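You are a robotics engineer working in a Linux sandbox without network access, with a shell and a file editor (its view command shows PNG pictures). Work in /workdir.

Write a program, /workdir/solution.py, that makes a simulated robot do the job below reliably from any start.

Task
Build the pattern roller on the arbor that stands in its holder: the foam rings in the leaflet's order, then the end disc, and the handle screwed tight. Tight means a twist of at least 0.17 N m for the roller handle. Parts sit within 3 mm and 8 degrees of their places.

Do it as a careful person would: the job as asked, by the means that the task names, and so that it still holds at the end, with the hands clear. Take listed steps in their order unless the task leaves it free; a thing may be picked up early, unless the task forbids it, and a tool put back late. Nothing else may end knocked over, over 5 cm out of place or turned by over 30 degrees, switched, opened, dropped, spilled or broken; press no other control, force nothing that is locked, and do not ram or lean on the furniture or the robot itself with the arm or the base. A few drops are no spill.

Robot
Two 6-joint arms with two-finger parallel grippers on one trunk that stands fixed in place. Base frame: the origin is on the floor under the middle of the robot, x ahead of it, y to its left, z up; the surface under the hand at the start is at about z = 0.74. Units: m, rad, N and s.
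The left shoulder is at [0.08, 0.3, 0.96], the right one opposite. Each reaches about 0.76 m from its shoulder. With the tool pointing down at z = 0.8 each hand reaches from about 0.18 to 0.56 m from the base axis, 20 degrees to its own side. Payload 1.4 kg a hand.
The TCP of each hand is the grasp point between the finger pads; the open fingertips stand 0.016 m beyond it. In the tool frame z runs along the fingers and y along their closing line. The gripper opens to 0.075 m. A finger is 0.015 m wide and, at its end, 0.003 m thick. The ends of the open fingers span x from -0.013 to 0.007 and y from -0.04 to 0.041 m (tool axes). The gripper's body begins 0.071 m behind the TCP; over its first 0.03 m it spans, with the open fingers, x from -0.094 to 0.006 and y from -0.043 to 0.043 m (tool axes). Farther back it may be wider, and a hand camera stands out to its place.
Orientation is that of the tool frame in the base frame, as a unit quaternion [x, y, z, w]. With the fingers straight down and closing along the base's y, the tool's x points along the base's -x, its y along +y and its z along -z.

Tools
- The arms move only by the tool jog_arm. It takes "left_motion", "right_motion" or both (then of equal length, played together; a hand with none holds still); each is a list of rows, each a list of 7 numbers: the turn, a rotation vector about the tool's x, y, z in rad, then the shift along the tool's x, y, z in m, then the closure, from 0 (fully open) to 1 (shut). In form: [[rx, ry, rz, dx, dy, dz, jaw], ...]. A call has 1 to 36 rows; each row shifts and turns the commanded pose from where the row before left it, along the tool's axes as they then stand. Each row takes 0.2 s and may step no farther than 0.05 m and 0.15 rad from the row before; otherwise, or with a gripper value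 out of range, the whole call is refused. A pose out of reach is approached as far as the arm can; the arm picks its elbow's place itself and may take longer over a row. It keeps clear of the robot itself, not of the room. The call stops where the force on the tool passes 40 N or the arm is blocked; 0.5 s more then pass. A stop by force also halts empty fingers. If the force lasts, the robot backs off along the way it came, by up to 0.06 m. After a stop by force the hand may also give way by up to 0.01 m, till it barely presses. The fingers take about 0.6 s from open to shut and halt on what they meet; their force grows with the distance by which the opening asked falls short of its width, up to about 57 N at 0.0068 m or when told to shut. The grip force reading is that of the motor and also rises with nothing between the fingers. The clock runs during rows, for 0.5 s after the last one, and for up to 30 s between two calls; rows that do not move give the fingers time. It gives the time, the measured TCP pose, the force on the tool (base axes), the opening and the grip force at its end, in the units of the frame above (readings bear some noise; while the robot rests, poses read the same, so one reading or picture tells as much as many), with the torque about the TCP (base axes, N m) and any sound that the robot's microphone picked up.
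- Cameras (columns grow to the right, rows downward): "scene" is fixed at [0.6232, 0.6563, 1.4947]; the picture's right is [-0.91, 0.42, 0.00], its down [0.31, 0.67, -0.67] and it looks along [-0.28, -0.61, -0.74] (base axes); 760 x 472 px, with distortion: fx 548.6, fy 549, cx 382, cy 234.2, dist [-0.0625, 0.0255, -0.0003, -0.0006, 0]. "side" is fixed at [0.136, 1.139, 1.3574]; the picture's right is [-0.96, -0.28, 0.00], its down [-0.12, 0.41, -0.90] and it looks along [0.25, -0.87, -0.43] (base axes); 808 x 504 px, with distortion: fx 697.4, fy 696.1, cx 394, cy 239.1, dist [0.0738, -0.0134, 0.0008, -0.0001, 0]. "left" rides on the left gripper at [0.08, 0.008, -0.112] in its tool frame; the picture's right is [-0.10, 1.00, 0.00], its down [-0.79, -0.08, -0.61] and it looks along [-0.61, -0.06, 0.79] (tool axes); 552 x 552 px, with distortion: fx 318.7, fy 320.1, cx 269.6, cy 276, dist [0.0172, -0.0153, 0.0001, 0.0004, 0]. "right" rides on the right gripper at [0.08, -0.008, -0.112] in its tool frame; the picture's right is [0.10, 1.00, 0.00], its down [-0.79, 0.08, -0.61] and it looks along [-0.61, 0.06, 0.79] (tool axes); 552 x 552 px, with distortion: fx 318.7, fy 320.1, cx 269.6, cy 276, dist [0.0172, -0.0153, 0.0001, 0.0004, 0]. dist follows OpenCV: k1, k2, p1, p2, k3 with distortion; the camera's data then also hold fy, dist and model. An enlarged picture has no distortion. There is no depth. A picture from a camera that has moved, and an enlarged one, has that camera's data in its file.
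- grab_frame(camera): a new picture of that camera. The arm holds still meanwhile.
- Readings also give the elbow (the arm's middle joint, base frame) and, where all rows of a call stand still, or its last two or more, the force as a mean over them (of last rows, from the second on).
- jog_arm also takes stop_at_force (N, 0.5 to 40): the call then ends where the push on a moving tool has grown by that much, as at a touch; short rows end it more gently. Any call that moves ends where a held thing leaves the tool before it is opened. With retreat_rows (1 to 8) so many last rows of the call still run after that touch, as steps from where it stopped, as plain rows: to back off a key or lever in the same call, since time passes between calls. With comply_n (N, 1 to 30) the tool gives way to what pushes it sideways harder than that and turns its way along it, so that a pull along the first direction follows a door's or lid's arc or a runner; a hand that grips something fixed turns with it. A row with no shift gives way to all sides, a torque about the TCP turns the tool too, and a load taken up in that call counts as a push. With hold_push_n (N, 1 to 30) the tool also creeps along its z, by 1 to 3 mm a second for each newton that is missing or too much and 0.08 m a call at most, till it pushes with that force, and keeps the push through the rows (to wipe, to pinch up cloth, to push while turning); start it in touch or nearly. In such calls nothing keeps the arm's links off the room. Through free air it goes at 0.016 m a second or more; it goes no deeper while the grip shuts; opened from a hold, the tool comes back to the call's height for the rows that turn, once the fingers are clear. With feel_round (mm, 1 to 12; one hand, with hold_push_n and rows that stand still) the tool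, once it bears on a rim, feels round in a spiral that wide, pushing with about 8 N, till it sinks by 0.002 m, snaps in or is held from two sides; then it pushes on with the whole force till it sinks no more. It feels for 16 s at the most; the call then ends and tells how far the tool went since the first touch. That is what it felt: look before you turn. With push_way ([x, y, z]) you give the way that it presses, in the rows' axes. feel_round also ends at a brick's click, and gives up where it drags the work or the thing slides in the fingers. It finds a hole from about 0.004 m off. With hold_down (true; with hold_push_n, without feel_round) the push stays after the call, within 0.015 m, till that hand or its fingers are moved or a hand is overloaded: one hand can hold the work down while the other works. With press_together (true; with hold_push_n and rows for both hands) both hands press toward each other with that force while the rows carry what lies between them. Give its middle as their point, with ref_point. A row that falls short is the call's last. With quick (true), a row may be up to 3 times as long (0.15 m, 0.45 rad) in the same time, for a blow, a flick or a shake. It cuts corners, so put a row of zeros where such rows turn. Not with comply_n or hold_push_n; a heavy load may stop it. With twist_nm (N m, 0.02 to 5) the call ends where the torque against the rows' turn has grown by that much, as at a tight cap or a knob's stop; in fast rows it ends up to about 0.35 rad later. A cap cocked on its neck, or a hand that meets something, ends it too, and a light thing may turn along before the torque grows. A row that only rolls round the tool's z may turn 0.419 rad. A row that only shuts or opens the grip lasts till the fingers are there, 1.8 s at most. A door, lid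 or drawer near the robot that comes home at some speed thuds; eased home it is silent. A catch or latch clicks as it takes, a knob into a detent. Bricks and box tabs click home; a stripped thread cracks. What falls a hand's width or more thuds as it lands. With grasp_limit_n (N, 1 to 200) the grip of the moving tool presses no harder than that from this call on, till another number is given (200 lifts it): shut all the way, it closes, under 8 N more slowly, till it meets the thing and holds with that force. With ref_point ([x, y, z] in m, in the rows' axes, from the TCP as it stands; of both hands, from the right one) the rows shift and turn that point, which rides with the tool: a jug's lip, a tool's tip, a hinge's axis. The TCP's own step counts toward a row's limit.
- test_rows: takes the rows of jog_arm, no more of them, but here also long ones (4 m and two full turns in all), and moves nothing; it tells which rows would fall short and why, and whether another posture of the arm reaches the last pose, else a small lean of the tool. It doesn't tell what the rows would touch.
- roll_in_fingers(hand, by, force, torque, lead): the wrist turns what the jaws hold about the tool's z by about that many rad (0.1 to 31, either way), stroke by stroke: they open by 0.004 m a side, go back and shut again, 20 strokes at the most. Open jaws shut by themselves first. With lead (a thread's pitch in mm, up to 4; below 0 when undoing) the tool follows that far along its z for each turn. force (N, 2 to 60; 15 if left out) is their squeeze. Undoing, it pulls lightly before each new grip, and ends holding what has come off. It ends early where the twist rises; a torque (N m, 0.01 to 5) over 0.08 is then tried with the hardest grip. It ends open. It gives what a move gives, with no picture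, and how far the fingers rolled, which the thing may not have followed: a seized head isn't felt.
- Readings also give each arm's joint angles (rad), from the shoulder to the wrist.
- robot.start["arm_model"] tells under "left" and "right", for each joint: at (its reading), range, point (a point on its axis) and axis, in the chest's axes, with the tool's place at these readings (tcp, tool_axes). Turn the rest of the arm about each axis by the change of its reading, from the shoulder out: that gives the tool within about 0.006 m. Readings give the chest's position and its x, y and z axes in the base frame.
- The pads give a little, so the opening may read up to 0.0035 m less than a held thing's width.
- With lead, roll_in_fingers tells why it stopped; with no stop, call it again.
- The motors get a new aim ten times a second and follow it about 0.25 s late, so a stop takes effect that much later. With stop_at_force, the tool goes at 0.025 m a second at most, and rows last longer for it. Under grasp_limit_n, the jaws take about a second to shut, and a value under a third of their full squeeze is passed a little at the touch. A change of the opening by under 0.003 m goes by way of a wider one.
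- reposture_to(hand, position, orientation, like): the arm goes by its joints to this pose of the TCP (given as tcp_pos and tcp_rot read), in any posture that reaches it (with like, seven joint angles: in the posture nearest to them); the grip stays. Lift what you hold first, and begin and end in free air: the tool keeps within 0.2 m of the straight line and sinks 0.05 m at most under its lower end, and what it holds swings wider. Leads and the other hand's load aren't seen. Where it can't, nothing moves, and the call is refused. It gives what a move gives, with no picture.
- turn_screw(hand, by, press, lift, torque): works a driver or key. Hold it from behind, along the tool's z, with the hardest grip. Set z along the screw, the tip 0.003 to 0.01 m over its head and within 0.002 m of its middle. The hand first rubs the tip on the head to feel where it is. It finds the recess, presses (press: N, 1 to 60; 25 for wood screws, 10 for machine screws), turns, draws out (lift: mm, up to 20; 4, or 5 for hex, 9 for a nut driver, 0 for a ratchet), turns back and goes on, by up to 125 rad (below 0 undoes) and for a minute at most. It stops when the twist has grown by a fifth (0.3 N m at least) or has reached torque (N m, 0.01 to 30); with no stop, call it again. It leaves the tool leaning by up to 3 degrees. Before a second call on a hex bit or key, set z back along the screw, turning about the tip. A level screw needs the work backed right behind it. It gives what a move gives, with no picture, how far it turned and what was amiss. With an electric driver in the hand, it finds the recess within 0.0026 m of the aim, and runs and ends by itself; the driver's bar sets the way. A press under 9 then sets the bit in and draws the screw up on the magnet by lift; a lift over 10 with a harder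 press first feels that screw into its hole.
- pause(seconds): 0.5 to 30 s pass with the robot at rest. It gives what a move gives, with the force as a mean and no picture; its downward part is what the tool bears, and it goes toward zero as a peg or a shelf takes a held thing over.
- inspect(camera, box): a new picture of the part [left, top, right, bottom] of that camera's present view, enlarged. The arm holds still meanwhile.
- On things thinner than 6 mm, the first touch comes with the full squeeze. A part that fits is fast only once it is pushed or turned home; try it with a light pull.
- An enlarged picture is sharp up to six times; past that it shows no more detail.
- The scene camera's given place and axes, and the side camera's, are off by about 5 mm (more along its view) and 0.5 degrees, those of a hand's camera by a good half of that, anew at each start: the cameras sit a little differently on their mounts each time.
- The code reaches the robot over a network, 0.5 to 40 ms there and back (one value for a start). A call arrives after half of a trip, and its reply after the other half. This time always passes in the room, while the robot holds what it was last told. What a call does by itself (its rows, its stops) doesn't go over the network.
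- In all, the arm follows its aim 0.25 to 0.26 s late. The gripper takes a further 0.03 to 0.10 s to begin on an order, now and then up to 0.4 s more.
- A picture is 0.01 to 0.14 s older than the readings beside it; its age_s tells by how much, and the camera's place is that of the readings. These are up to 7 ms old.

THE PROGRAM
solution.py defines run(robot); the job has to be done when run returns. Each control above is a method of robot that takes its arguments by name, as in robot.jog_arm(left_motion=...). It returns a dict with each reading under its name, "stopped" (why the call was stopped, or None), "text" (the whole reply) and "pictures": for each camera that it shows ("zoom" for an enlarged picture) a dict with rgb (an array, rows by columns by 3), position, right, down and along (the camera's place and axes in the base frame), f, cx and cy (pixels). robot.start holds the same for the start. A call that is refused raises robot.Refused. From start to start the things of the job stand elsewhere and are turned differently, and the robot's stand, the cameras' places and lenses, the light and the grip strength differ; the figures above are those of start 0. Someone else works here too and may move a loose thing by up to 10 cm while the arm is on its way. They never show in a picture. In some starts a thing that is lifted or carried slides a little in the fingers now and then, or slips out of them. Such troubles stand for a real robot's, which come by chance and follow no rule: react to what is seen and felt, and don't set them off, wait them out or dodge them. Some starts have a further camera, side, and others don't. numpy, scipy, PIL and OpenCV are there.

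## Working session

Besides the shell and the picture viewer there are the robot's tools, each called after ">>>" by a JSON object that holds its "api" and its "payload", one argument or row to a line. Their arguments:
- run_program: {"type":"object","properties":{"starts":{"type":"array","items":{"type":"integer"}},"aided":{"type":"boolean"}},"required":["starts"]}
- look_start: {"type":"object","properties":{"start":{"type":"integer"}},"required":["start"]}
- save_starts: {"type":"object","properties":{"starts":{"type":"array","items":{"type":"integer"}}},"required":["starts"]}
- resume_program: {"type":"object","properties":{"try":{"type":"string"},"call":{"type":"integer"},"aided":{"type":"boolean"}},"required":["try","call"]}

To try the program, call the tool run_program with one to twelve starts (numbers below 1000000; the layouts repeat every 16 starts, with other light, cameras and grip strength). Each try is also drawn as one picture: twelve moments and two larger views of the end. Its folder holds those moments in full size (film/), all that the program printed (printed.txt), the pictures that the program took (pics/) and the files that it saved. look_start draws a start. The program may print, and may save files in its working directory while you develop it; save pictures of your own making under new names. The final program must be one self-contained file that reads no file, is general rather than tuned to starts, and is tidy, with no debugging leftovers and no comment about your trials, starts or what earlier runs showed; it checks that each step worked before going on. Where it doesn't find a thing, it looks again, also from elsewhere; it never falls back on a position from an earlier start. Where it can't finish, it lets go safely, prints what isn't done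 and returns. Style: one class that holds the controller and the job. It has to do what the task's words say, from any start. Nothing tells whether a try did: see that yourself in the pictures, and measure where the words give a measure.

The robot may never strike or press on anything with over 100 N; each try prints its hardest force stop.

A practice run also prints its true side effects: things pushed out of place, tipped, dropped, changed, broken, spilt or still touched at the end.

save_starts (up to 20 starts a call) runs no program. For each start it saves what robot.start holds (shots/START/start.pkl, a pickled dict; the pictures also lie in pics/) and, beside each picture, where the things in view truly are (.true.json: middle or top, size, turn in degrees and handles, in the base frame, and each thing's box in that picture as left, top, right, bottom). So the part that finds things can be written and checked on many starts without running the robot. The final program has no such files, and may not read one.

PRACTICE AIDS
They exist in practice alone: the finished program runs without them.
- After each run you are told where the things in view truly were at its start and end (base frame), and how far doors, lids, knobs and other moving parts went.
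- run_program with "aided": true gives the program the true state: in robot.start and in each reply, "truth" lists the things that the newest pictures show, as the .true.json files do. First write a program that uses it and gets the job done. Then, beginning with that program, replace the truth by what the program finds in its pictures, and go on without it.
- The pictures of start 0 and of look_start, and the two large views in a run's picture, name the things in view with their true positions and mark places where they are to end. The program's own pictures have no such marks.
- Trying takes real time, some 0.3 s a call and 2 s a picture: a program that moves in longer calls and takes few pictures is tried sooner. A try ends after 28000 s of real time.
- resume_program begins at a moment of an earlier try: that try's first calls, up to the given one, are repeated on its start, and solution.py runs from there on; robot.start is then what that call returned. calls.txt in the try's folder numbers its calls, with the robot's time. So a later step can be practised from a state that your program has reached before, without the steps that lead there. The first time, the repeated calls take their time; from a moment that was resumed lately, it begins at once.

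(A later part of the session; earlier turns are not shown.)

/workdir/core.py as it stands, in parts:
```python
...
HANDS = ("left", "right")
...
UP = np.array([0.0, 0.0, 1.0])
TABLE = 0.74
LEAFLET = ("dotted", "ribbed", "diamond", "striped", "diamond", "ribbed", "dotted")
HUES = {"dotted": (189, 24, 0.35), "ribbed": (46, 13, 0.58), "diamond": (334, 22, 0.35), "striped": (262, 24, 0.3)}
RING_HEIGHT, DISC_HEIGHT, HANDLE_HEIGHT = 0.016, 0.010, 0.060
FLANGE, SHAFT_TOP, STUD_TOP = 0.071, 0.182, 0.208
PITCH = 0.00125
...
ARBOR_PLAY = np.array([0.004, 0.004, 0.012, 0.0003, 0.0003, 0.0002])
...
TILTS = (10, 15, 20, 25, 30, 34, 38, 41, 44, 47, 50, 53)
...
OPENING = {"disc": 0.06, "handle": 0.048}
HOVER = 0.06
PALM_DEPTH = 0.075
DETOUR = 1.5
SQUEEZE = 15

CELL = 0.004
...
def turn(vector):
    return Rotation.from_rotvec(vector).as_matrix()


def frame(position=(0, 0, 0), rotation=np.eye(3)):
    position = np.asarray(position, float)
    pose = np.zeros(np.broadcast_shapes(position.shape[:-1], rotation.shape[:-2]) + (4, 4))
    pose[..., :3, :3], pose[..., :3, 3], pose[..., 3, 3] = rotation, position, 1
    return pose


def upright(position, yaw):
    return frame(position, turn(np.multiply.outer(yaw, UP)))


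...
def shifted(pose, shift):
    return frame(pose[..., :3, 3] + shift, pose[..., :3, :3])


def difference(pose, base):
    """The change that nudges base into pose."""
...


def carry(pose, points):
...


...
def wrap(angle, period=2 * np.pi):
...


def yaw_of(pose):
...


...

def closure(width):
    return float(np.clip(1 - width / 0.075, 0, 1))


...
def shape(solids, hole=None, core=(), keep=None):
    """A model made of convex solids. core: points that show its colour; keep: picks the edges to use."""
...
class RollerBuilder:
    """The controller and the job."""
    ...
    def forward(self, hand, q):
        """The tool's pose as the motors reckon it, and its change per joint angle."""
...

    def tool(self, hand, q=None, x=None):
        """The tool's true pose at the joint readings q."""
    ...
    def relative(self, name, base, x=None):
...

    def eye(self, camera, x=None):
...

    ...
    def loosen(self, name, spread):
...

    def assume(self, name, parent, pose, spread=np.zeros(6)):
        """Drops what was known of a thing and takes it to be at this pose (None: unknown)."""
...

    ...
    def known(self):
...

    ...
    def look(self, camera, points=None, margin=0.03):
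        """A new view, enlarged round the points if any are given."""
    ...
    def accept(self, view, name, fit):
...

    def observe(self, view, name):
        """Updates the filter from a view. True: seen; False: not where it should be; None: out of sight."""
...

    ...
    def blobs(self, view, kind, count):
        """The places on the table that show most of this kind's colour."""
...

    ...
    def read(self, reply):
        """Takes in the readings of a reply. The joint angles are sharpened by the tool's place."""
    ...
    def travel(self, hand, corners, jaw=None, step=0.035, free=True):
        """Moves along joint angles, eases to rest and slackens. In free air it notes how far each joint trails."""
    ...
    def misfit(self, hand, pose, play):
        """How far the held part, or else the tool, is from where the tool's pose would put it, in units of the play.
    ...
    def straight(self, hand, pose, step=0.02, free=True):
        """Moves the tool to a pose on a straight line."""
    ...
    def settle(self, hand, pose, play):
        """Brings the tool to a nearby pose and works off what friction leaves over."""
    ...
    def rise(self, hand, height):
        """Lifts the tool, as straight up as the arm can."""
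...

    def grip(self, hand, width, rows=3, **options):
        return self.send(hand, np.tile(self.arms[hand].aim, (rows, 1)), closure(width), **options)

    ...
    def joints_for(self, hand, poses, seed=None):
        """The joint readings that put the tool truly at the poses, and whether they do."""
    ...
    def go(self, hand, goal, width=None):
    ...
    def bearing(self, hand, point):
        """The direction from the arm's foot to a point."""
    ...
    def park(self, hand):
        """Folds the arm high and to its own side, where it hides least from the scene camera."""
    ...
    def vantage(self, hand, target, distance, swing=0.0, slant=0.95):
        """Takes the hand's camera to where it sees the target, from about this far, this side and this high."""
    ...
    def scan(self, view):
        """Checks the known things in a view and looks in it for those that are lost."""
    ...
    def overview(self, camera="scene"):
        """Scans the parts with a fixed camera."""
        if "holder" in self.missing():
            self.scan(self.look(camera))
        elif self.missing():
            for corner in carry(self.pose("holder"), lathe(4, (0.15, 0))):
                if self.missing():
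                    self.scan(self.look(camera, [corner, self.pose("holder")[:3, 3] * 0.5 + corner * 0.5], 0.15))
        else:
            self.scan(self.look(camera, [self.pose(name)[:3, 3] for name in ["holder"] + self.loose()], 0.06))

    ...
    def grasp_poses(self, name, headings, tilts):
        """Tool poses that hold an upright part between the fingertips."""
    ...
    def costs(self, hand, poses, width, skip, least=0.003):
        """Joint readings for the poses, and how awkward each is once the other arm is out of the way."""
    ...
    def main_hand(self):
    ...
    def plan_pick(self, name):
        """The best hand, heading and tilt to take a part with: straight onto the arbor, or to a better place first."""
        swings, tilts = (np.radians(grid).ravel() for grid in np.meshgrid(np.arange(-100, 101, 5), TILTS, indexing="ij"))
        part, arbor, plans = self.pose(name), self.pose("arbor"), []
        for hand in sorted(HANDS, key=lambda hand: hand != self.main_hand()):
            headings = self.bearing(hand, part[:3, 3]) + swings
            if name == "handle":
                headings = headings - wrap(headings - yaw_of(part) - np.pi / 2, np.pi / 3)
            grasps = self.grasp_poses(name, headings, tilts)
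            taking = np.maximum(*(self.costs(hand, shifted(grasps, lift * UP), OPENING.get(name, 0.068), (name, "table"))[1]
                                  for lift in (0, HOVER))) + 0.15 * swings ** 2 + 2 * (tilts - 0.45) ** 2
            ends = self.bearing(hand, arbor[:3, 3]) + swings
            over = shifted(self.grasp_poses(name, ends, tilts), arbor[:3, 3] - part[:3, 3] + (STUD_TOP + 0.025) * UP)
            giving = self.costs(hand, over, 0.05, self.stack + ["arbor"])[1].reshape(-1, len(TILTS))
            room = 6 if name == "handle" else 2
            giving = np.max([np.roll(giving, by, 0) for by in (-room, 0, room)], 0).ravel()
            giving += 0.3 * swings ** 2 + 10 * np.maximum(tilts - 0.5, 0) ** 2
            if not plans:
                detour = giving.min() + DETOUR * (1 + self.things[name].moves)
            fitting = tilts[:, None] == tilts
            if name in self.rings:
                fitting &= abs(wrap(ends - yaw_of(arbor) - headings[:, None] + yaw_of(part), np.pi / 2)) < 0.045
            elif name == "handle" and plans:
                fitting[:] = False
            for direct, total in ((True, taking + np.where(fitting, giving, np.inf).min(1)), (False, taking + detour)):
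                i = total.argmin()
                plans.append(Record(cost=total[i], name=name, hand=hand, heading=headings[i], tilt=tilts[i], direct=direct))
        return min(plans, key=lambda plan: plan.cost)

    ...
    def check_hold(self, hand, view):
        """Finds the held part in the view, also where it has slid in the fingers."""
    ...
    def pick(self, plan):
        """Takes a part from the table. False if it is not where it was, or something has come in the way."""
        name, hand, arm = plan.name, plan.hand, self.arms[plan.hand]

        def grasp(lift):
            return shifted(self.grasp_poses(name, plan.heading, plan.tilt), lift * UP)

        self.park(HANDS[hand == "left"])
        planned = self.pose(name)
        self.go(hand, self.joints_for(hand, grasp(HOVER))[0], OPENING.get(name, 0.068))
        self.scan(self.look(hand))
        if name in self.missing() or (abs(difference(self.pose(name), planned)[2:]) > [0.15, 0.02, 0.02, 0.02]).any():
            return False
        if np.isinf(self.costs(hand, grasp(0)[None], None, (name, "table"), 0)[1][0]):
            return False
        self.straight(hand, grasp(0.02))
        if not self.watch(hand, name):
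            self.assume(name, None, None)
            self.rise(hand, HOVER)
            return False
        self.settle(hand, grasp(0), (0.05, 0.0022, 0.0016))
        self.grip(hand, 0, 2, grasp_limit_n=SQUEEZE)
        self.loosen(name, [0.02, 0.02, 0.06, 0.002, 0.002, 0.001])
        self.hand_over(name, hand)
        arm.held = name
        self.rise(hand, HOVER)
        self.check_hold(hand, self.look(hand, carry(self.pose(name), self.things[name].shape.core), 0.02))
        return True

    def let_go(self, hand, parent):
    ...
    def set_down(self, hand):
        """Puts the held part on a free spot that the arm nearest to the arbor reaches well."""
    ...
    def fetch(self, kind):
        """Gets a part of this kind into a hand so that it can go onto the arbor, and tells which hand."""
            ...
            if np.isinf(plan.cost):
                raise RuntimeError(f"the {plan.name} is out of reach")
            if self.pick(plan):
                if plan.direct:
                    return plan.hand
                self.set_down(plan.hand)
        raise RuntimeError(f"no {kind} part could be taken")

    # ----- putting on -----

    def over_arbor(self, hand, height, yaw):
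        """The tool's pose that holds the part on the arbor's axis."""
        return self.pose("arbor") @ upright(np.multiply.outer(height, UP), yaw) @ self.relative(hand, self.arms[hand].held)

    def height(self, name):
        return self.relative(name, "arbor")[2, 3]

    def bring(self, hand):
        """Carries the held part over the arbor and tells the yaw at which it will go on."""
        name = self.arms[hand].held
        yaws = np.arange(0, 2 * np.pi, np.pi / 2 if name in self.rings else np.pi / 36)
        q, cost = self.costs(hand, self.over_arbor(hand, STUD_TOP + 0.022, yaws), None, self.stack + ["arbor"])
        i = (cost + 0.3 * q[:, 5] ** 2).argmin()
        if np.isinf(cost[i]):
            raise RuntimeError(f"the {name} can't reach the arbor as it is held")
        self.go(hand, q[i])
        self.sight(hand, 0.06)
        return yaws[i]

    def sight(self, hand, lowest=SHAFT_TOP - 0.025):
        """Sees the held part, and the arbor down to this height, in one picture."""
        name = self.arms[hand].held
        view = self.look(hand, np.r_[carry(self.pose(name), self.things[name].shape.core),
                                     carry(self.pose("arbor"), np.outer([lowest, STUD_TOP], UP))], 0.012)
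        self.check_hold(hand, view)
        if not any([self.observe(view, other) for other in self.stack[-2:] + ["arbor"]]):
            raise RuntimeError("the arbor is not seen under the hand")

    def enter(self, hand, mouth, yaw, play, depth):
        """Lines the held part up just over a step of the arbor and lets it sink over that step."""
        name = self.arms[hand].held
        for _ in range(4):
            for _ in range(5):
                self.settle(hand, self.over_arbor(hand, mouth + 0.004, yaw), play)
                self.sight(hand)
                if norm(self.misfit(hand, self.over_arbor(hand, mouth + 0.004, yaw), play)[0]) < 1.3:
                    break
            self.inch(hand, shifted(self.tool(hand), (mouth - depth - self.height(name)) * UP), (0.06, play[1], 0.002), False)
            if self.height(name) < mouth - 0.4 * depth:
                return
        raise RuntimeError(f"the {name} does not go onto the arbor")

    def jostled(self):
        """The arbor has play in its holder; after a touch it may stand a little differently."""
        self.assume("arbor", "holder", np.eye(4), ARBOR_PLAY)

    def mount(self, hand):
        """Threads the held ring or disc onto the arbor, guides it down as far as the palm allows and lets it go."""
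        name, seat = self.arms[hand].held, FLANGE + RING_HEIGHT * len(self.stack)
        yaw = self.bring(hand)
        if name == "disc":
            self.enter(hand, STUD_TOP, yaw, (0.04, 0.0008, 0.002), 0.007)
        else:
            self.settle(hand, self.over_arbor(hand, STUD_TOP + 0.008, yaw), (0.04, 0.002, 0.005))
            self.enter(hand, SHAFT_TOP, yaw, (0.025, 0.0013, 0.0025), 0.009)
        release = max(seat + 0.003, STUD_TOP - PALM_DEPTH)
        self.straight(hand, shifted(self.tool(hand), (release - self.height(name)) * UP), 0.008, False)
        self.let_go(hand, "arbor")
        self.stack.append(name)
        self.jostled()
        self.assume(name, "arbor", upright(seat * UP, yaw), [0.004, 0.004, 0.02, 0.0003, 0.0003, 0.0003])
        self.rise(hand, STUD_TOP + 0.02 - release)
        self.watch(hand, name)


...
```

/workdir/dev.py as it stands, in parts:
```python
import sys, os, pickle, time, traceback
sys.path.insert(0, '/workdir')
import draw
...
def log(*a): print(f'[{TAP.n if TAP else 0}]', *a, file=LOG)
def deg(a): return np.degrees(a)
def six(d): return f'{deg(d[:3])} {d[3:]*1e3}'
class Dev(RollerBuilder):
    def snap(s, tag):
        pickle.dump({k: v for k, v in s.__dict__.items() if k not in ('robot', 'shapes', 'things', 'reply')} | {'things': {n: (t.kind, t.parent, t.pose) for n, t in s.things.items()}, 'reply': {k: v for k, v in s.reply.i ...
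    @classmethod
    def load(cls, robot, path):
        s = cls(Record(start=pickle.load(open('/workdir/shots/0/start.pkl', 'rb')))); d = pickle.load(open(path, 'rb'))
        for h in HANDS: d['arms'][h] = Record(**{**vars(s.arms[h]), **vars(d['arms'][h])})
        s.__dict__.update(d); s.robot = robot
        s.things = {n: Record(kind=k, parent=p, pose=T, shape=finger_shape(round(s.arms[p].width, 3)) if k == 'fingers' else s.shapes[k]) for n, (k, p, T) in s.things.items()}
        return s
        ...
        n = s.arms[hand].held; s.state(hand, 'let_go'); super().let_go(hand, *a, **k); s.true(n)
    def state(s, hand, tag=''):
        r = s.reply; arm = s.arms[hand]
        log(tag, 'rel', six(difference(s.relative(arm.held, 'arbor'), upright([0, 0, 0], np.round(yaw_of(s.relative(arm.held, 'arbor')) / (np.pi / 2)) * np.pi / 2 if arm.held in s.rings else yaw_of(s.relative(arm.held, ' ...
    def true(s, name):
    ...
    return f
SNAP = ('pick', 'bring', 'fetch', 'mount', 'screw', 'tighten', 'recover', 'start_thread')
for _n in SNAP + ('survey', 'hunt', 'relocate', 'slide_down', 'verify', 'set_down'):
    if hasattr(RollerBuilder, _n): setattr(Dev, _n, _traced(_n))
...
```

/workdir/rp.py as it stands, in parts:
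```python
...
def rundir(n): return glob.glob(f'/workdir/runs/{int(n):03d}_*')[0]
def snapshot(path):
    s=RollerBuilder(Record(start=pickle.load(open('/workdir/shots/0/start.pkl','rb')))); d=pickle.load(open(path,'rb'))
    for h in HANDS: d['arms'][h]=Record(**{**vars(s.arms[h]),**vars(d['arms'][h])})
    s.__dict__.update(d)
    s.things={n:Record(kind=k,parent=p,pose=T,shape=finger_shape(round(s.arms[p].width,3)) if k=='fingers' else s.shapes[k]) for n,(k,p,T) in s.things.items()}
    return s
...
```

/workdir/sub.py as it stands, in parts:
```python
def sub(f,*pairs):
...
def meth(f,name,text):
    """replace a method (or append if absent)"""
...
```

```bash
cd /workdir && cp -r src src_v1 && cat > /tmp/e1.py <<'E'
import sys; sys.path.insert(0,'/workdir')
from sub import *
sub('a_head.py','''HUES = {''','''ORDER = (*LEAFLET, "disc", "handle")
HUES = {''',
'''SQUEEZE = 15
''','''GENTLE, FIRM = 20, 42
TIGHT = 0.33
''',
'''def closure(width):''','''def sweep(swings):
    """All pairs of these swings (in degrees) and the tilts, in rad."""
    return (np.radians(grid).ravel() for grid in np.meshgrid(swings, TILTS, indexing="ij"))


def worst(costs, before, after):
    """The highest cost from so many rows before each row to so many after it."""
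    return np.max([np.roll(costs, by, 0) for by in range(-after, before + 1)], 0)


def closure(width):''')
meth('c_see.py','search','''
    def match(self, view, name, poses, spread):
        """Tries a lost thing at each of the poses and keeps the one that the view shows best, if any."""
        found = []
        for pose in poses:
            self.assume(name, None, pose, spread)
            fit = self.fit(view, name)
            if fit and fit.share > 0.5 and fit.match > 0.55 and fit.colour > 0.5:
                found.append((fit.match, pose, fit))
        if not found:
            self.assume(name, None, None)
            return False
        _, pose, fit = max(found, key=lambda item: item[0])
        self.assume(name, None, pose, np.multiply(spread, [1, 1, 5, 10, 10, 1]))
        fit.pull = np.zeros(6)
        self.accept(view, name, fit)
        return True

    def search(self, view, name):
        """Looks for a thing anywhere on the table."""
        kind = self.things[name].kind
        self.assume(name, None, None)
        taken = [self.pose(other)[:3, 3] for other in self.known() if self.things[other].parent is None]
        reach = 0.01 if kind == "holder" else 0.005
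        yaws = {"holder": np.arange(6) / 6, "disc": [0], "handle": [0, 1 / 6]}.get(kind, np.arange(3) / 6)
        places = [place for place in self.blobs(view, kind, 40) if all(norm(place - other) > 0.025 for other in taken)
                  and (kind == "holder" or norm(place - self.pose("holder")[:3, 3]) < 0.5)]
        return self.match(view, name, [upright(place, yaw * np.pi) for place in places[:8] for yaw in yaws],
                          [0.001, 0.001, 0.001 if kind == "disc" else 0.15, reach, reach, 0.0003])
''')
sub('d_move.py','''    def grip(self, hand, width''','''    def dipped(self, hand, q, depth):
        """The joint angles after sinking by the shoulder alone, which is straight down at the arbor's top."""
        return q - np.eye(6)[1] * depth / self.forward(hand, q)[1][5, 1]

    def grip(self, hand, width''')
sub('e_survey.py','''            self.scan(self.look(camera))
        elif''','''            for side in (0.1, -0.3, 0.4, -0.55):
                if "holder" in self.missing():
                    self.scan(self.look(camera, [0.5, side, TABLE], 0.2))
        elif''')
sub('f_job.py','''        swings, tilts = (np.radians(grid).ravel() for grid in np.meshgrid(np.arange(-100, 101, 5), TILTS, indexing="ij"))
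''','''        swings, tilts = sweep(range(-100, 101, 5))
''','''giving = np.max([np.roll(giving, by, 0) for by in (-room, 0, room)], 0).ravel()
            giving += 0.3''','''giving = worst(giving, room, room).ravel() + 0.3''',
'grasp_limit_n=SQUEEZE','grasp_limit_n=GENTLE if name in self.rings else FIRM',
'self.check_hold(hand, self.look(hand, carry(self.pose(name), self.things[name].shape.core), 0.02))','self.check_hold(hand, self.close_up(hand, name))')
meth('f_job.py','watch','''
    def close_up(self, camera, name):
        return self.look(camera, carry(self.pose(name), self.things[name].shape.core), 0.02)

    def watch(self, camera, name):
        """Updates a part's pose from a close view, and tells whether it was seen."""
        return self.observe(self.close_up(camera, name), name)
''')
s=open('/workdir/src/f_job.py').read()
s=s[:s.index('    # ----- putting on -----')]
open('/workdir/src/f_job.py','w').write(s)
open('/workdir/src/g_mount.py','w').write('''    # ----- putting on -----

    def over_arbor(self, hand, height, yaw):
        """The tool's pose that holds the part on the arbor's axis."""
        return self.pose("arbor") @ upright(np.multiply.outer(height, UP), yaw) @ self.relative(hand, self.arms[hand].held)

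    def height(self, name):
        return self.relative(name, "arbor")[2, 3]

    def seat(self):
        """The height on the arbor at which the next ring or the disc comes to rest."""
        return FLANGE + RING_HEIGHT * len(self.stack)

    def jostled(self):
        """The arbor has play in its holder; after a touch it may stand a little differently."""
        self.assume("arbor", "holder", np.eye(4), ARBOR_PLAY)

    def add_to_stack(self, name, height):
        self.assume(name, "arbor", upright(height * UP, yaw_of(self.relative(name, "arbor"))),
                    [0.004, 0.004, 0.03, 0.0003, 0.0003, 0.001 if name == "handle" else 0.0003])
        self.stack.append(name)
        self.jostled()

    def bring(self, hand):
        """Carries the held part over the arbor and tells the yaw at which it will go on."""
        name = self.arms[hand].held
        yaws = np.arange(0, 2 * np.pi, np.pi / 2 if name in self.rings else np.pi / 36)
        q, cost = self.costs(hand, self.over_arbor(hand, STUD_TOP + 0.022, yaws), None, self.stack + ["arbor"])
        cost = worst(cost + 0.3 * q[:, 5] ** 2, 12 if name == "handle" else 0, 0)
        if np.isinf(cost.min()):
            raise RuntimeError(f"the {name} can't reach the arbor as it is held")
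        self.go(hand, q[cost.argmin()])
        self.sight(hand, 0.06)
        return yaws[cost.argmin()]

    def sight(self, hand, lowest=SHAFT_TOP - 0.025):
        """Sees the held part together with the arbor down to this height; a close-fitting part from all sides."""
        name = self.arms[hand].held
        points = np.r_[carry(self.pose(name), self.things[name].shape.core),
                       carry(self.pose("arbor"), np.outer([lowest, STUD_TOP], UP))]
        view = self.look(hand, points, 0.012)
        self.check_hold(hand, view)
        if not any([self.observe(view, other) for other in self.stack[-2:] + ["arbor"]]):
            raise RuntimeError("the arbor is not seen under the hand")
        for camera in [] if name in self.rings else self.fixed_cameras:
            view = self.look(camera, points, 0.02)
            for other in (self.stack[-1], name, "arbor"):
                self.observe(view, other)

    def line_up(self, hand, mouth, yaw, play, aside):
        """Brings the held part just over a step of the arbor, till the pictures show it true within the play."""
        def hover():
            q = self.joints_for(hand, shifted(self.over_arbor(hand, mouth - 0.001, yaw), aside), self.arms[hand].q)[0]
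            return self.tool(hand, self.dipped(hand, q, -0.005))

        for _ in range(6):
            self.settle(hand, hover(), play)
            self.sight(hand)
            if norm(self.misfit(hand, hover(), play)[0]) < 1.2:
                return

    def enter(self, hand, mouth, yaw, play, depth):
        """Sinks the held part over a step of the arbor. If it rests on the step, it is lifted and tried again."""
        arm = self.arms[hand]
        for attempt in range(10):
            self.line_up(hand, mouth, yaw, play, turn(2.4 * attempt * UP)[0] * play[1] * (attempt > 1))
            self.travel(hand, [self.dipped(hand, arm.q, self.height(arm.held) - mouth + depth)], step=0.004, free=False)
            self.check_hold(hand, self.close_up(hand, arm.held))
            if self.height(arm.held) < mouth - 0.6 * depth:
                return
            self.travel(hand, [self.dipped(hand, arm.q, self.height(arm.held) - mouth - 0.005)], free=False)
            self.jostled()
            self.sight(hand)
        raise RuntimeError(f"the {arm.held} does not go onto the arbor")

    def mount(self, hand):
        """Threads the held ring or disc onto the arbor, guides it down as far as the palm allows and lets it go."""
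        name, yaw = self.arms[hand].held, self.bring(hand)
        if name == "disc":
            self.enter(hand, STUD_TOP, yaw, (0.04, 0.0006, 0.0025), 0.008)
        else:
            self.settle(hand, self.over_arbor(hand, STUD_TOP + 0.008, yaw), (0.04, 0.002, 0.005))
            self.enter(hand, SHAFT_TOP, yaw, (0.025, 0.0013, 0.0025), 0.012)
        release = max(self.seat() + 0.002, STUD_TOP - PALM_DEPTH)
        if self.height(name) > release + 0.003:
            self.straight(hand, self.over_arbor(hand, release, yaw), 0.008, False)
        self.let_go(hand, "arbor")
        self.add_to_stack(name, self.seat())
        self.rise(hand, STUD_TOP + 0.02 - release)
        if not any(self.watch(camera, name) for camera in [hand] + self.fixed_cameras):
            self.assume(self.stack.pop(), None, None)
            raise RuntimeError(f"the {name} is not seen on its seat")

    # ----- screwing -----

    def start_thread(self, hand):
        """Sets the held handle on the stud and gives it a first turn under a light push."""
        yaw = self.bring(hand)
        self.enter(hand, STUD_TOP, yaw, (0.025, 0.0006, 0.0025), 0.011)
        poses = self.over_arbor(hand, self.height("handle") - 0.003, yaw - np.linspace(0, np.pi / 3, 13)[1:])
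        self.travel(hand, self.joints_for(hand, poses, self.arms[hand].q)[0], free=False)
        self.let_go(hand, "arbor")
        self.add_to_stack("handle", self.height("handle"))

    def plan_strokes(self, hand):
        """The tilt, and the first and last heading, of the widest strokes that are easy on the arm."""
        swings, tilts = sweep(range(-180, 180, 5))
        headings = self.bearing(hand, self.pose("handle")[:3, 3]) + swings
        cost = self.costs(hand, self.grasp_poses("handle", headings, tilts), OPENING["handle"], self.stack + ["arbor"])[1]
        cost = (cost + 0.1 * swings ** 2 + 5 * (tilts - 0.6) ** 2).reshape(-1, len(TILTS))
        wide, narrow = worst(cost, 26, 0), worst(cost, 14, 0)
        best, steps = (wide.argmin(), 26) if wide.min() < narrow.min() + 1.5 else (narrow.argmin(), 14)
        if np.isinf(narrow.min()):
            raise RuntimeError("the arm has no room to turn the handle")
        return tilts[best], headings[best], headings[best] - np.radians(5 * steps)

    def heading(self, hand):
        return yaw_of(self.tool(hand)[:, 1:]) - np.pi / 2

    def swing(self, hand, heading, tilt, push=0.0):
        """Takes the hand round the handle to a heading; while it turns the handle, it bears down a little."""
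        start = np.array([self.heading(hand), np.arccos(-self.tool(hand)[2, 2])])
        change = wrap([heading, tilt] - start)
        steps = start + np.outer(np.linspace(0, 1, int(norm(change) / 0.1) + 2)[1:], change)
        poses = shifted(self.grasp_poses("handle", *steps.T), -push * UP)
        self.travel(hand, self.joints_for(hand, poses, self.arms[hand].q)[0], free=not push)

    def gauge(self, hand):
        """Sees how the handle stands, and tells the gap between it and the end disc."""
        self.jostled()
        view = self.look(hand, carry(self.pose("handle"), np.outer([-0.02, 0.05], UP)), 0.015)
        for other in self.stack[-3:-1]:
            self.observe(view, other)
        for doubt in (1, 4):
            self.loosen("handle", doubt * np.array([0.005, 0.005, 0.06, 0.0001, 0.0001, 0.0003]))
            if self.observe(view, "handle"):
                return self.relative("handle", "disc")[2, 3] - DISC_HEIGHT
        raise RuntimeError("the handle is not seen on the stud")

    def stroke(self, hand, last, tilt, slack):
        """Turns the gripped handle toward the last heading and gives the twist readings on the way.

        Given the reading of a slack thread, it goes in short steps and ends once the handle is tight.
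        """
        start = self.heading(hand)
        heading, twists = last + wrap(start - last), []
        while heading > last + 0.03 and not self.tight(twists, slack):
            step = np.pi if slack is None else np.clip(TIGHT + slack - (twists or [0.1])[-1], 0.05, 0.3)
            heading = max(last, heading - step)
            self.swing(hand, heading, tilt, 0.0015)
            twists.append(self.reply[hand + "_ft_torque"][2])
        turned, handle = wrap(self.heading(hand) - start), self.things["handle"]
        handle.pose = handle.pose @ upright(turned / (2 * np.pi) * PITCH * UP, turned)
        return twists

    @staticmethod
    def tight(twists, slack):
        return slack is not None and len(twists) > 1 and min(twists[-2:]) > slack + TIGHT

    def screw(self):
        """Turns the handle down stroke by stroke until it is tight on the end disc."""
        hand = self.main_hand()
        tilt, first, last = self.plan_strokes(hand)
        if not self.at_arbor(hand):
            grasp = self.grasp_poses("handle", (first + last) / 2, tilt)
            self.go(hand, self.joints_for(hand, grasp @ frame(-HOVER * UP))[0], OPENING["handle"])
            self.gauge(hand)
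            self.straight(hand, self.grasp_poses("handle", (first + last) / 2, tilt))
        running, slack = [0.05], None
        for _ in range(45):
            heading = first - (first - yaw_of(self.pose("handle")) - np.pi / 2) % (np.pi / 3)
            self.swing(hand, heading, tilt)
            gap = self.gauge(hand)
            if slack is None and (gap < 0.0008 or running[-1] > np.median(running) + 0.2):
                slack = np.clip(np.median(running), 0, 0.15)
            heading -= wrap(heading - yaw_of(self.pose("handle")) - np.pi / 2, np.pi / 3)
            self.settle(hand, self.grasp_poses("handle", heading, tilt), (0.05, 0.002, 0.004))
            self.grip(hand, 0, 2, grasp_limit_n=GENTLE if slack is None else FIRM)
            if not 0.018 < self.arms[hand].width < 0.03:
                raise RuntimeError("the fingers did not close on the handle")
            twists = self.stroke(hand, last, tilt, slack)
            self.grip(hand, OPENING["handle"])
            running += twists
            if self.tight(twists, slack):
                if self.gauge(hand) > 0.0015:
                    raise RuntimeError("the handle binds before it reaches the end disc")
                return
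        raise RuntimeError("the handle does not get tight")

''')
open('/workdir/src/h_run.py','w').write('''    # ----- the whole job -----

    def at_arbor(self, hand):
        return "arbor" in self.known() and norm(self.relative(hand, "arbor")[:2, 3]) < 0.035

    def withdraw(self, hand):
        """Takes the hand off the arbor or up from the table."""
        if not self.arms[hand].held:
            self.grip(hand, 0.06)
        if self.at_arbor(hand) and "handle" in self.stack:
            self.straight(hand, self.tool(hand) @ frame(-HOVER * UP))
        else:
            missing = TABLE + (STUD_TOP + 0.035 if self.at_arbor(hand) else HOVER) - self.tool(hand)[2, 3]
            if missing > 0.005:
                self.rise(hand, missing)

    def free_hands(self):
        """Ends with both hands empty and in free air."""
        for hand, arm in self.arms.items():
            if arm.held and arm.width < 0.006:
                self.assume(arm.held, None, None)
                arm.held = None
            self.withdraw(hand)
            if arm.held:
                self.set_down(hand)

    def check_arbor(self):
        """A part that got lost may have fallen onto the arbor. If it has slid to its seat, it counts as put on."""
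        lost = [name for name in self.missing() if (self.things[name].kind,) == ORDER[len(self.stack):][:1]]
        hand, arbor = self.main_hand(), self.pose("arbor")
        self.park(HANDS[hand == "left"])
        if lost and self.vantage(hand, arbor[:3, 3] + 0.14 * UP, 0.25, slant=0.6):
            view = self.look(hand)
            self.scan(view)
            heights = np.arange(self.seat(), STUD_TOP + 0.005, 0.008)
            poses = [arbor @ upright(height * UP, yaw) for height in heights for yaw in np.radians([0, 30, 60])]
            if lost[0] in self.missing() and self.match(view, lost[0], poses, [0.06, 0.06, 0.15, 0.001, 0.001, 0.004]):
                if lost[0] != "handle" and abs(self.height(lost[0]) - self.seat()) < 0.003:
                    self.add_to_stack(lost[0], self.seat())

    def build(self):
        while len(self.stack) < len(ORDER) - 1:
            self.mount(self.fetch(ORDER[len(self.stack)]))
        if "handle" not in self.stack:
            self.start_thread(self.fetch("handle"))
        self.screw()

    def attempt(self, *steps):
        """Runs the steps and tells whether all of them worked."""
        try:
            for step in steps:
                step()
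        except (RuntimeError, self.robot.Refused) as trouble:
            print(f"Trouble: {trouble}")
            return False
        return True

    def run(self):
        self.read(self.robot.start)
        done, setbacks = self.attempt(self.survey, self.build), []
        while not done and "arbor" in self.known() and setbacks.count(len(self.stack)) < 4:
            setbacks.append(len(self.stack))
            done = self.attempt(self.free_hands, self.jostled, self.check_arbor, self.build)
        self.attempt(self.free_hands, *(functools.partial(self.park, hand) for hand in HANDS))
        if done:
            print("The roller is built and its handle is tight.")
        else:
            print("Not done: " + ", ".join([f"putting on the {kind} part" for kind in ORDER[len(self.stack):]]
                                           + ["tightening the handle"]))


def run(robot):
    RollerBuilder(robot).run()
''')
sub('dev.py',"{n: (t.kind, t.parent, t.pose) for","{n: (t.kind, t.parent, t.pose) for","Record(kind=k, parent=p, pose=T,","Record(moves=0, kind=k, parent=p, pose=T,",
"SNAP = ('pick', 'bring', 'fetch', 'mount', 'screw', 'tighten', 'recover', 'start_thread')","SNAP = ('pick', 'fetch', 'mount', 'screw', 'free_hands', 'check_arbor', 'start_thread', 'line_up', 'set_down', 'hunt')",
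"('survey', 'hunt', 'relocate', 'slide_down', 'verify', 'set_down')","('survey', 'bring', 'park', 'vantage')",
"    def state(s, hand","""    def gauge(s, hand):
        s.snap('gauge'); g = super().gauge(hand); log('GAP %.2f' % (g * 1e3), six(difference(s.relative('handle', 'arbor'), upright([0, 0, 0], yaw_of(s.relative('handle', 'arbor')))))); s.true('handle'); return g
    def stroke(s, hand, last, tilt, slack):
        h = s.heading(hand); t = super().stroke(hand, last, tilt, slack); log('STROKE %.0f -> %.0f' % (deg(h), deg(s.heading(hand))), slack, t, s.reply[hand + '_contact_force'], s.arms[hand].width); return t
    def plan_strokes(s, hand):
        p = super().plan_strokes(hand); log('STROKES', deg(np.array(p))); return p
    def state(s, hand""")
sub('rp.py',"Record(kind=k,parent=p,pose=T,","Record(moves=0,kind=k,parent=p,pose=T,")
E
python3 /tmp/e1.py && python3 build.py dev && python3 -c "
import core" && python3 - <<'E'
import sys; sys.path.insert(0,'/workdir')
from rp import *
b=snap(11,int(sorted(os.listdir(rundir(11)+'/snap'))[3][:4]))
b.stack.append('handle') if 'handle' not in b.stack else 0
print(b.stack, np.degrees(b.plan_strokes('left')), np.degrees(b.heading('left')))
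cv2.imwrite('tmp/m.png',cv2.resize(np.hstack([b.bare*255,np.clip(b.room*2500,0,255).astype(np.uint8)]),None,fx=1.5,fy=1.5))
E
```

```text
['dotted ring 2', 'ribbed ring 2', 'diamond ring 1', 'striped ring 1', 'diamond ring 2', 'ribbed ring 1', 'dotted ring 1', 'disc', 'handle'] [ 34.0  38.7 -91.3] 28.164341401875188
```

>>> {"api": "run_program", "payload": {
  "starts": [1,13],
  "aided": true
}}

```text
start 1: the program ran to its end; ended at 710 s after 330 calls; force stops 0; side effects: none; picture: runs/012_start1/film.png
truly, at the start (base frame, m): dotted ring middle [0.374, 0.075, 0.748], turned 83.0 degrees; ribbed ring middle [0.393, -0.055, 0.748], turned -120.0 degrees; diamond pattern ring middle [0.564, 0.139, 0.748], turned -59.0 degrees; striped ring middle [0.29, 0.297, 0.748], turned -145.0 degrees; diamond pattern ring middle [0.379, 0.271, 0.748], turned -161.0 degrees; ribbed ring middle [0.482, 0.288, 0.748], turned -5.0 degrees; dotted ring middle [0.358, 0.184, 0.748], turned 13.0 degrees; end disc middle [0.479, 0.406, 0.745], turned -172.0 degrees; roller handle middle [0.532, 0.223, 0.77], turned -50.0 degrees; ball castor middle [0.4, -0.316, 0.759], turned 90.0 degrees; ball castor middle [0.4, -0.26, 0.759], turned 90.0 degrees; ball castor middle [0.46, -0.288, 0.759], turned 90.0 degrees; ball castor middle [0.46, -0.232, 0.759], turned 90.0 degrees; ball castor middle [0.4, -0.204, 0.759], turned 90.0 degrees; baren sole middle [0.45, -0.45, 0.784], turned -90.0 degrees; roller arbor middle [0.46, 0.15, 0.847], turned -90.0 degrees
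truly, at the end (base frame, m): dotted ring middle [0.46, 0.15, 0.819], turned 87.0 degrees; ribbed ring middle [0.46, 0.15, 0.835], turned -93.0 degrees; diamond pattern ring middle [0.46, 0.15, 0.883], turned -96.0 degrees; striped ring middle [0.46, 0.15, 0.867], turned 86.0 degrees; diamond pattern ring middle [0.46, 0.15, 0.851], turned 177.0 degrees; ribbed ring middle [0.46, 0.15, 0.899], turned -7.0 degrees; dotted ring middle [0.46, 0.15, 0.915], turned -8.0 degrees; end disc middle [0.46, 0.15, 0.928], turned 142.0 degrees; roller handle middle [0.46, 0.15, 0.963], turned -1.0 degrees; baren sole middle [0.45, -0.45, 0.784], turned -90.0 degrees; bed rest middle [0.455, 0.49, 0.763], turned 0.0 degrees; ball castor middle [0.4, -0.316, 0.759], turned 90.0 degrees; red clamp block middle [0.455, 0.549, 0.751], turned -90.0 degrees; white spacer block middle [0.455, 0.607, 0.762], turned -90.0 degrees; ball castor middle [0.4, -0.26, 0.759], turned 90.0 degrees; ball castor middle [0.46, -0.288, 0.759], turned 90.0 degrees
The roller is built and its handle is tight.

start 13: the program ran to its end; ended at 1169 s after 776 calls; force stops 0; side effects: none; picture: runs/012_start13/film.png
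truly, at the start (base frame, m): dotted ring middle [0.376, -0.05, 0.748], turned 67.0 degrees; ribbed ring middle [0.547, -0.147, 0.748], turned 12.0 degrees; diamond pattern ring middle [0.689, -0.072, 0.748], turned -32.0 degrees; striped ring middle [0.656, 0.035, 0.748], turned 142.0 degrees; diamond pattern ring middle [0.423, -0.277, 0.748], turned -116.0 degrees; ribbed ring middle [0.552, 0.242, 0.748], turned -23.0 degrees; dotted ring middle [0.384, 0.17, 0.748], turned 80.0 degrees; end disc middle [0.704, 0.143, 0.745], turned 145.0 degrees; roller handle middle [0.534, 0.138, 0.77], turned -113.0 degrees; roller arbor middle [0.56, 0.0, 0.847], turned -90.0 degrees; ball castor middle [0.5, -0.354, 0.759], turned 90.0 degrees; white spacer block middle [0.555, 0.457, 0.762], turned -90.0 degrees; black saddle block middle [0.555, 0.515, 0.752], turned -90.0 degrees; red clamp block middle [0.555, 0.399, 0.751], turned -90.0 degrees; bed rest middle [0.555, 0.34, 0.763], turned 0.0 degrees; ball castor middle [0.5, -0.41, 0.759], turned 90.0 degrees
truly, at the end (base frame, m): dotted ring middle [0.376, -0.05, 0.748], turned 67.0 degrees; ribbed ring middle [0.56, 0.0, 0.835], turned 0.0 degrees; diamond pattern ring middle [0.689, -0.072, 0.748], turned -32.0 degrees; striped ring middle [0.56, 0.0, 0.867], turned 90.0 degrees; diamond pattern ring middle [0.56, 0.0, 0.851], turned -90.0 degrees; ribbed ring middle [0.552, 0.242, 0.748], turned -23.0 degrees; dotted ring middle [0.56, 0.0, 0.819], turned 0.0 degrees; end disc middle [0.704, 0.143, 0.745], turned 145.0 degrees; roller handle middle [0.534, 0.138, 0.77], turned -113.0 degrees; roller arbor middle [0.56, 0.0, 0.847], turned -90.0 degrees; roller leaflet middle [0.871, -0.029, 0.873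], turned -94.0 degrees; ball castor middle [0.5, -0.466, 0.759], turned 90.0 degrees; ball castor middle [0.5, -0.41, 0.759], turned 90.0 degrees; bed rest middle [0.555, 0.34, 0.763], turned 0.0 degrees; ball castor middle [0.5, -0.354, 0.759], turned 90.0 degrees; baren sole middle [0.55, -0.6, 0.784], turned -90.0 degrees
Trouble: the dotted ring 2 does not go onto the arbor
Trouble: the dotted ring 2 does not go onto the arbor
Trouble: the dotted ring 2 does not go onto the arbor
Trouble: the dotted ring 2 does not go onto the arbor
Trouble: the arbor is not seen under the hand
Trouble: there is no room to set the striped ring 1 down
Trouble: the left arm was stopped: stopped in row 8 (left hand): the held thing left the tool; the commanded pose is now the measured one
Trouble: there is no room to set the striped ring 1 down
Trouble: there is no room to set the striped ring 1 down
Trouble: there is no room to set the striped ring 1 down
Not done: putting on the striped part, putting on the diamond part, putting on the ribbed part, putting on the dotted part, putting on the disc part, putting on the handle part, tightening the handle
```

```bash
cd /workdir; grep END runs/012_*/log.txt; grep -E 'GAP|STROKE|TRUE handle' runs/012_start1/log.txt | cut -c1-220
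```

```text
runs/012_start1/log.txt:[330] END t=710.1 real=867 cpu=51
runs/012_start13/log.txt:[776] END t=1169.3 real=1232 cpu=85
[242] TRUE handle [0.461, 0.149, 0.968] 40.0 0 [0.938, 0.998] est [464.7 151.1 937.6] 99.7
[244] TRUE handle [0.46, 0.15, 0.968] -19.0 0 [0.938, 0.998] est [464.0 151.6 937.6] 40.6
[244] STROKES [ 34.0  44.8 -85.2]
[246] GAP 4.91 [-0.2  0.1 -0.0] [ -0.1   0.2 197.8]
[246] TRUE handle [0.46, 0.15, 0.968] -19.0 0 [0.938, 0.998] est [463.5 151.2 937.6] 41.3
[248] STROKE 11 -> -85 None [0.04] [4.8, -0.6, 1.6] 0.0237
[251] GAP 4.54 [-0.2 -0.0  0.0] [ -0.1   0.2 197.4]
[251] TRUE handle [0.46, 0.15, 0.967] -115.0 0 [0.937, 0.997] est [463.6 151.5 937.2] -54.4
[253] STROKE 35 -> -85 None [0.0] [3.8, -1.6, 1.6] 0.0237
[256] GAP 4.14 [-0.3 -0.0  0.0] [ -0.2   0.3 197.0]
[256] TRUE handle [0.46, 0.15, 0.967] 125.0 0 [0.937, 0.997] est [463.5 151.5 936.9] -174.8
[258] STROKE 35 -> -85 None [0.03] [3.8, -0.2, 0.6] 0.0237
[261] GAP 3.73 [-0.3 -0.1 -0.0] [ -0.1   0.2 196.6]
[261] TRUE handle [0.46, 0.15, 0.966] 5.0 0 [0.936, 0.996] est [463.4 151.6 936.4] 65.2
[263] STROKE 35 -> -85 None [0.02] [3.5, 0.2, 1.5] 0.0237
[266] GAP 3.29 [-0.2 -0.0  0.0] [ -0.2   0.2 196.1]
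[266] TRUE handle [0.46, 0.15, 0.966] -115.0 0 [0.936, 0.996] est [463.4 151.4 936.0] -54.7
[268] STROKE 35 -> -85 None [0.03] [6.1, -0.9, 3.5] 0.0237
[271] GAP 2.62 [-0.2 -0.0  0.0] [ -0.2   0.2 195.5]
[271] TRUE handle [0.46, 0.15, 0.966] 126.0 0 [0.936, 0.996] est [463.5 151.3 935.4] -174.4
[273] STROKE 35 -> -85 None [0.03] [4.6, -0.7, 2.0] 0.0237
[276] GAP 2.16 [-0.2 -0.0 -0.0] [ -0.2   0.3 195.0]
[276] TRUE handle [0.46, 0.15, 0.965] 5.0 0 [0.935, 0.995] est [463.3 151.0 934.9] 65.3
[278] STROKE 35 -> -85 None [0.0] [1.4, -0.3, -0.9] 0.0237
[281] GAP 1.75 [-0.3 -0.0  0.0] [ -0.1   0.3 194.6]
[281] TRUE handle [0.46, 0.15, 0.965] -115.0 0 [0.935, 0.995] est [463.7 151.3 934.5] -54.5
[283] STROKE 35 -> -85 None [0.01] [4.2, -1.2, 1.8] 0.0237
[286] GAP 1.32 [-0.2 -0.0  0.0] [ -0.1   0.3 194.2]
[286] TRUE handle [0.46, 0.15, 0.964] 125.0 0 [0.934, 0.994] est [463.5 151.5 934.1] -174.5
[288] STROKE 36 -> -85 None [0.02] [1.3, -0.6, -0.4] 0.0237
[291] GAP 0.95 [-0.2 -0.0 -0.0] [ -0.2   0.3 193.8]
[291] TRUE handle [0.46, 0.15, 0.964] 5.0 0 [0.934, 0.994] est [463.4 151.3 933.7] 65.1
[293] STROKE 35 -> -85 None [0.02] [4.3, -1.2, 1.5] 0.0237
[296] GAP 0.50 [-0.3 -0.0  0.0] [ -0.1   0.2 193.4]
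[296] TRUE handle [0.46, 0.15, 0.963] -115.0 0 [0.933, 0.993] est [463.5 151.4 933.3] -54.8
[305] STROKE 35 -> -85 0.02 [0.0, 0.06, 0.06, 0.02, 0.01, 0.08, 0.05, 0.03] [5.7, -1.4, 1.1] 0.0232
[308] GAP 0.13 [-0.4  0.0 -0.0] [ -0.1   0.3 193.0]
[308] TRUE handle [0.46, 0.15, 0.963] 125.0 0 [0.933, 0.993] est [463.5 151.1 932.9] -174.6
[318] STROKE 35 -> -82 0.02 [0.11, 0.03, 0.06, 0.05, 0.11, 0.13, 0.22, 0.25, 0.32] [-0.1, -0.6, -0.5] 0.0234
[321] GAP 0.29 [-1.2  0.6  0.0] [ -2.7   1.7 193.2]
[321] TRUE handle [0.46, 0.15, 0.963] 10.0 0 [0.933, 0.993] est [464.2 148.0 933.0] 69.7
[324] STROKE 38 -> 24 0.02 [0.53, 0.57] [-3.5, 1.8, -0.1] 0.0237
[326] GAP 0.61 [-0.9  0.1 -0.0] [ -1.8   3.0 193.4]
[326] TRUE handle [0.46, 0.15, 0.963] -1.0 0 [0.933, 0.993] est [461.0 149.8 933.4] 52.6
```

```bash
cd /workdir && grep -E '>> (pick|set_down|hunt|free|check)|!!|TEXT|entered' runs/012_start13/log.txt | cut -c1-170; grep -c '>> line_up' runs/012_start1/log.txt
```

```text
[0] >> hunt ['holder'] t=0.0 real=15 cpu=15
[15] >> hunt ['dotted ring 1', 'ribbed ring 1', 'diamond ring 1', 'striped ring 1', 'diamond ring 2', 'ribbed ring 2', 'dotted ring 2', 'disc', 'handle'] t=61.3 real=55 c
[15] >> pick cost=0.83 name=dotted ring 2 hand=right heading=1.92 tilt=0.72 direct=True t=61.3 real=56 cpu=20
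[116] !! mount the dotted ring 2 does not go onto the arbor
[116] >> free_hands t=197.4 real=203 cpu=26
[118] >> set_down right t=201.5 real=207 cpu=26
[126] >> check_arbor t=219.6 real=227 cpu=27
[126] >> pick cost=0.69 name=dotted ring 2 hand=right heading=-0.80 tilt=0.72 direct=True t=219.6 real=228 cpu=29
[251] !! mount the dotted ring 2 does not go onto the arbor
[251] >> free_hands t=386.0 real=420 cpu=35
[253] >> set_down right t=390.0 real=424 cpu=35
[261] >> check_arbor t=408.7 real=441 cpu=36
[261] >> pick cost=0.69 name=dotted ring 2 hand=right heading=-0.81 tilt=0.72 direct=True t=408.7 real=442 cpu=37
[376] !! mount the dotted ring 2 does not go onto the arbor
[376] >> free_hands t=561.6 real=608 cpu=45
[378] >> set_down right t=565.9 real=612 cpu=45
[386] >> check_arbor t=584.7 real=630 cpu=46
[386] >> pick cost=0.69 name=dotted ring 2 hand=right heading=-0.81 tilt=0.72 direct=True t=584.7 real=633 cpu=48
[497] !! mount the dotted ring 2 does not go onto the arbor
[497] >> free_hands t=729.6 real=782 cpu=56
[499] >> set_down right t=733.5 real=785 cpu=56
[507] >> check_arbor t=751.6 real=801 cpu=57
[507] >> pick cost=0.69 name=dotted ring 2 hand=right heading=-0.81 tilt=0.72 direct=True t=751.6 real=803 cpu=59
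[581] entered rel [ 0.2  0.5 -0.3] [  0.1  -0.1 172.7] F [5.8, 3.4, 1.6] [-0.04, 0.1, 0.01] w 0.0464 16.4
[586] >> pick cost=0.88 name=ribbed ring 1 hand=right heading=0.74 tilt=0.72 direct=True t=861.1 real=906 cpu=67
[645] entered rel [ 0.8  0.7 -0.0] [  1.0  -0.2 171.5] F [1.4, 1.3, 0.5] [0.01, 0.03, -0.01] w 0.0464 16.0
[650] >> pick cost=0.69 name=diamond ring 2 hand=right heading=0.06 tilt=0.72 direct=True t=952.5 real=1000 cpu=75
[727] entered rel [ 0.6  0.5 -0.2] [ -0.3   0.6 171.0] F [6.2, 4.0, 1.6] [-0.07, 0.07, -0.01] w 0.0464 16.0
[731] >> pick cost=3.48 name=striped ring 1 hand=left heading=-0.94 tilt=0.87 direct=True t=1069.9 real=1118 cpu=80
[774] !! line_up the arbor is not seen under the hand
[774] !! mount the arbor is not seen under the hand
[774] >> free_hands t=1164.0 real=1224 cpu=84
[775] >> set_down left t=1166.9 real=1227 cpu=84
[775] !! set_down there is no room to set the striped ring 1 down
[775] !! free_hands there is no room to set the striped ring 1 down
[775] >> free_hands t=1166.9 real=1228 cpu=84
[776] TEXT stopped in row 8 (left hand): the held thing left the tool; the commanded pose is now the measured one ['stopped in row 8 (left hand): the held thing left the 
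[776] !! free_hands the left arm was stopped: stopped in row 8 (left hand): the held thing left the tool; the commanded pose is now the measured one
[776] >> free_hands t=1169.3 real=1230 cpu=84
[776] >> set_down left t=1169.3 real=1230 cpu=84
[776] !! set_down there is no room to set the striped ring 1 down
[776] !! free_hands there is no room to set the striped ring 1 down
[776] >> free_hands t=1169.3 real=1231 cpu=85
[776] >> set_down left t=1169.3 real=1231 cpu=85
[776] !! set_down there is no room to set the striped ring 1 down
[776] !! free_hands there is no room to set the striped ring 1 down
[776] >> free_hands t=1169.3 real=1231 cpu=85
[776] >> set_down left t=1169.3 real=1231 cpu=85
[776] !! set_down there is no room to set the striped ring 1 down
[776] !! free_hands there is no room to set the striped ring 1 down
10
```

View /workdir/runs/012_start1/film.png

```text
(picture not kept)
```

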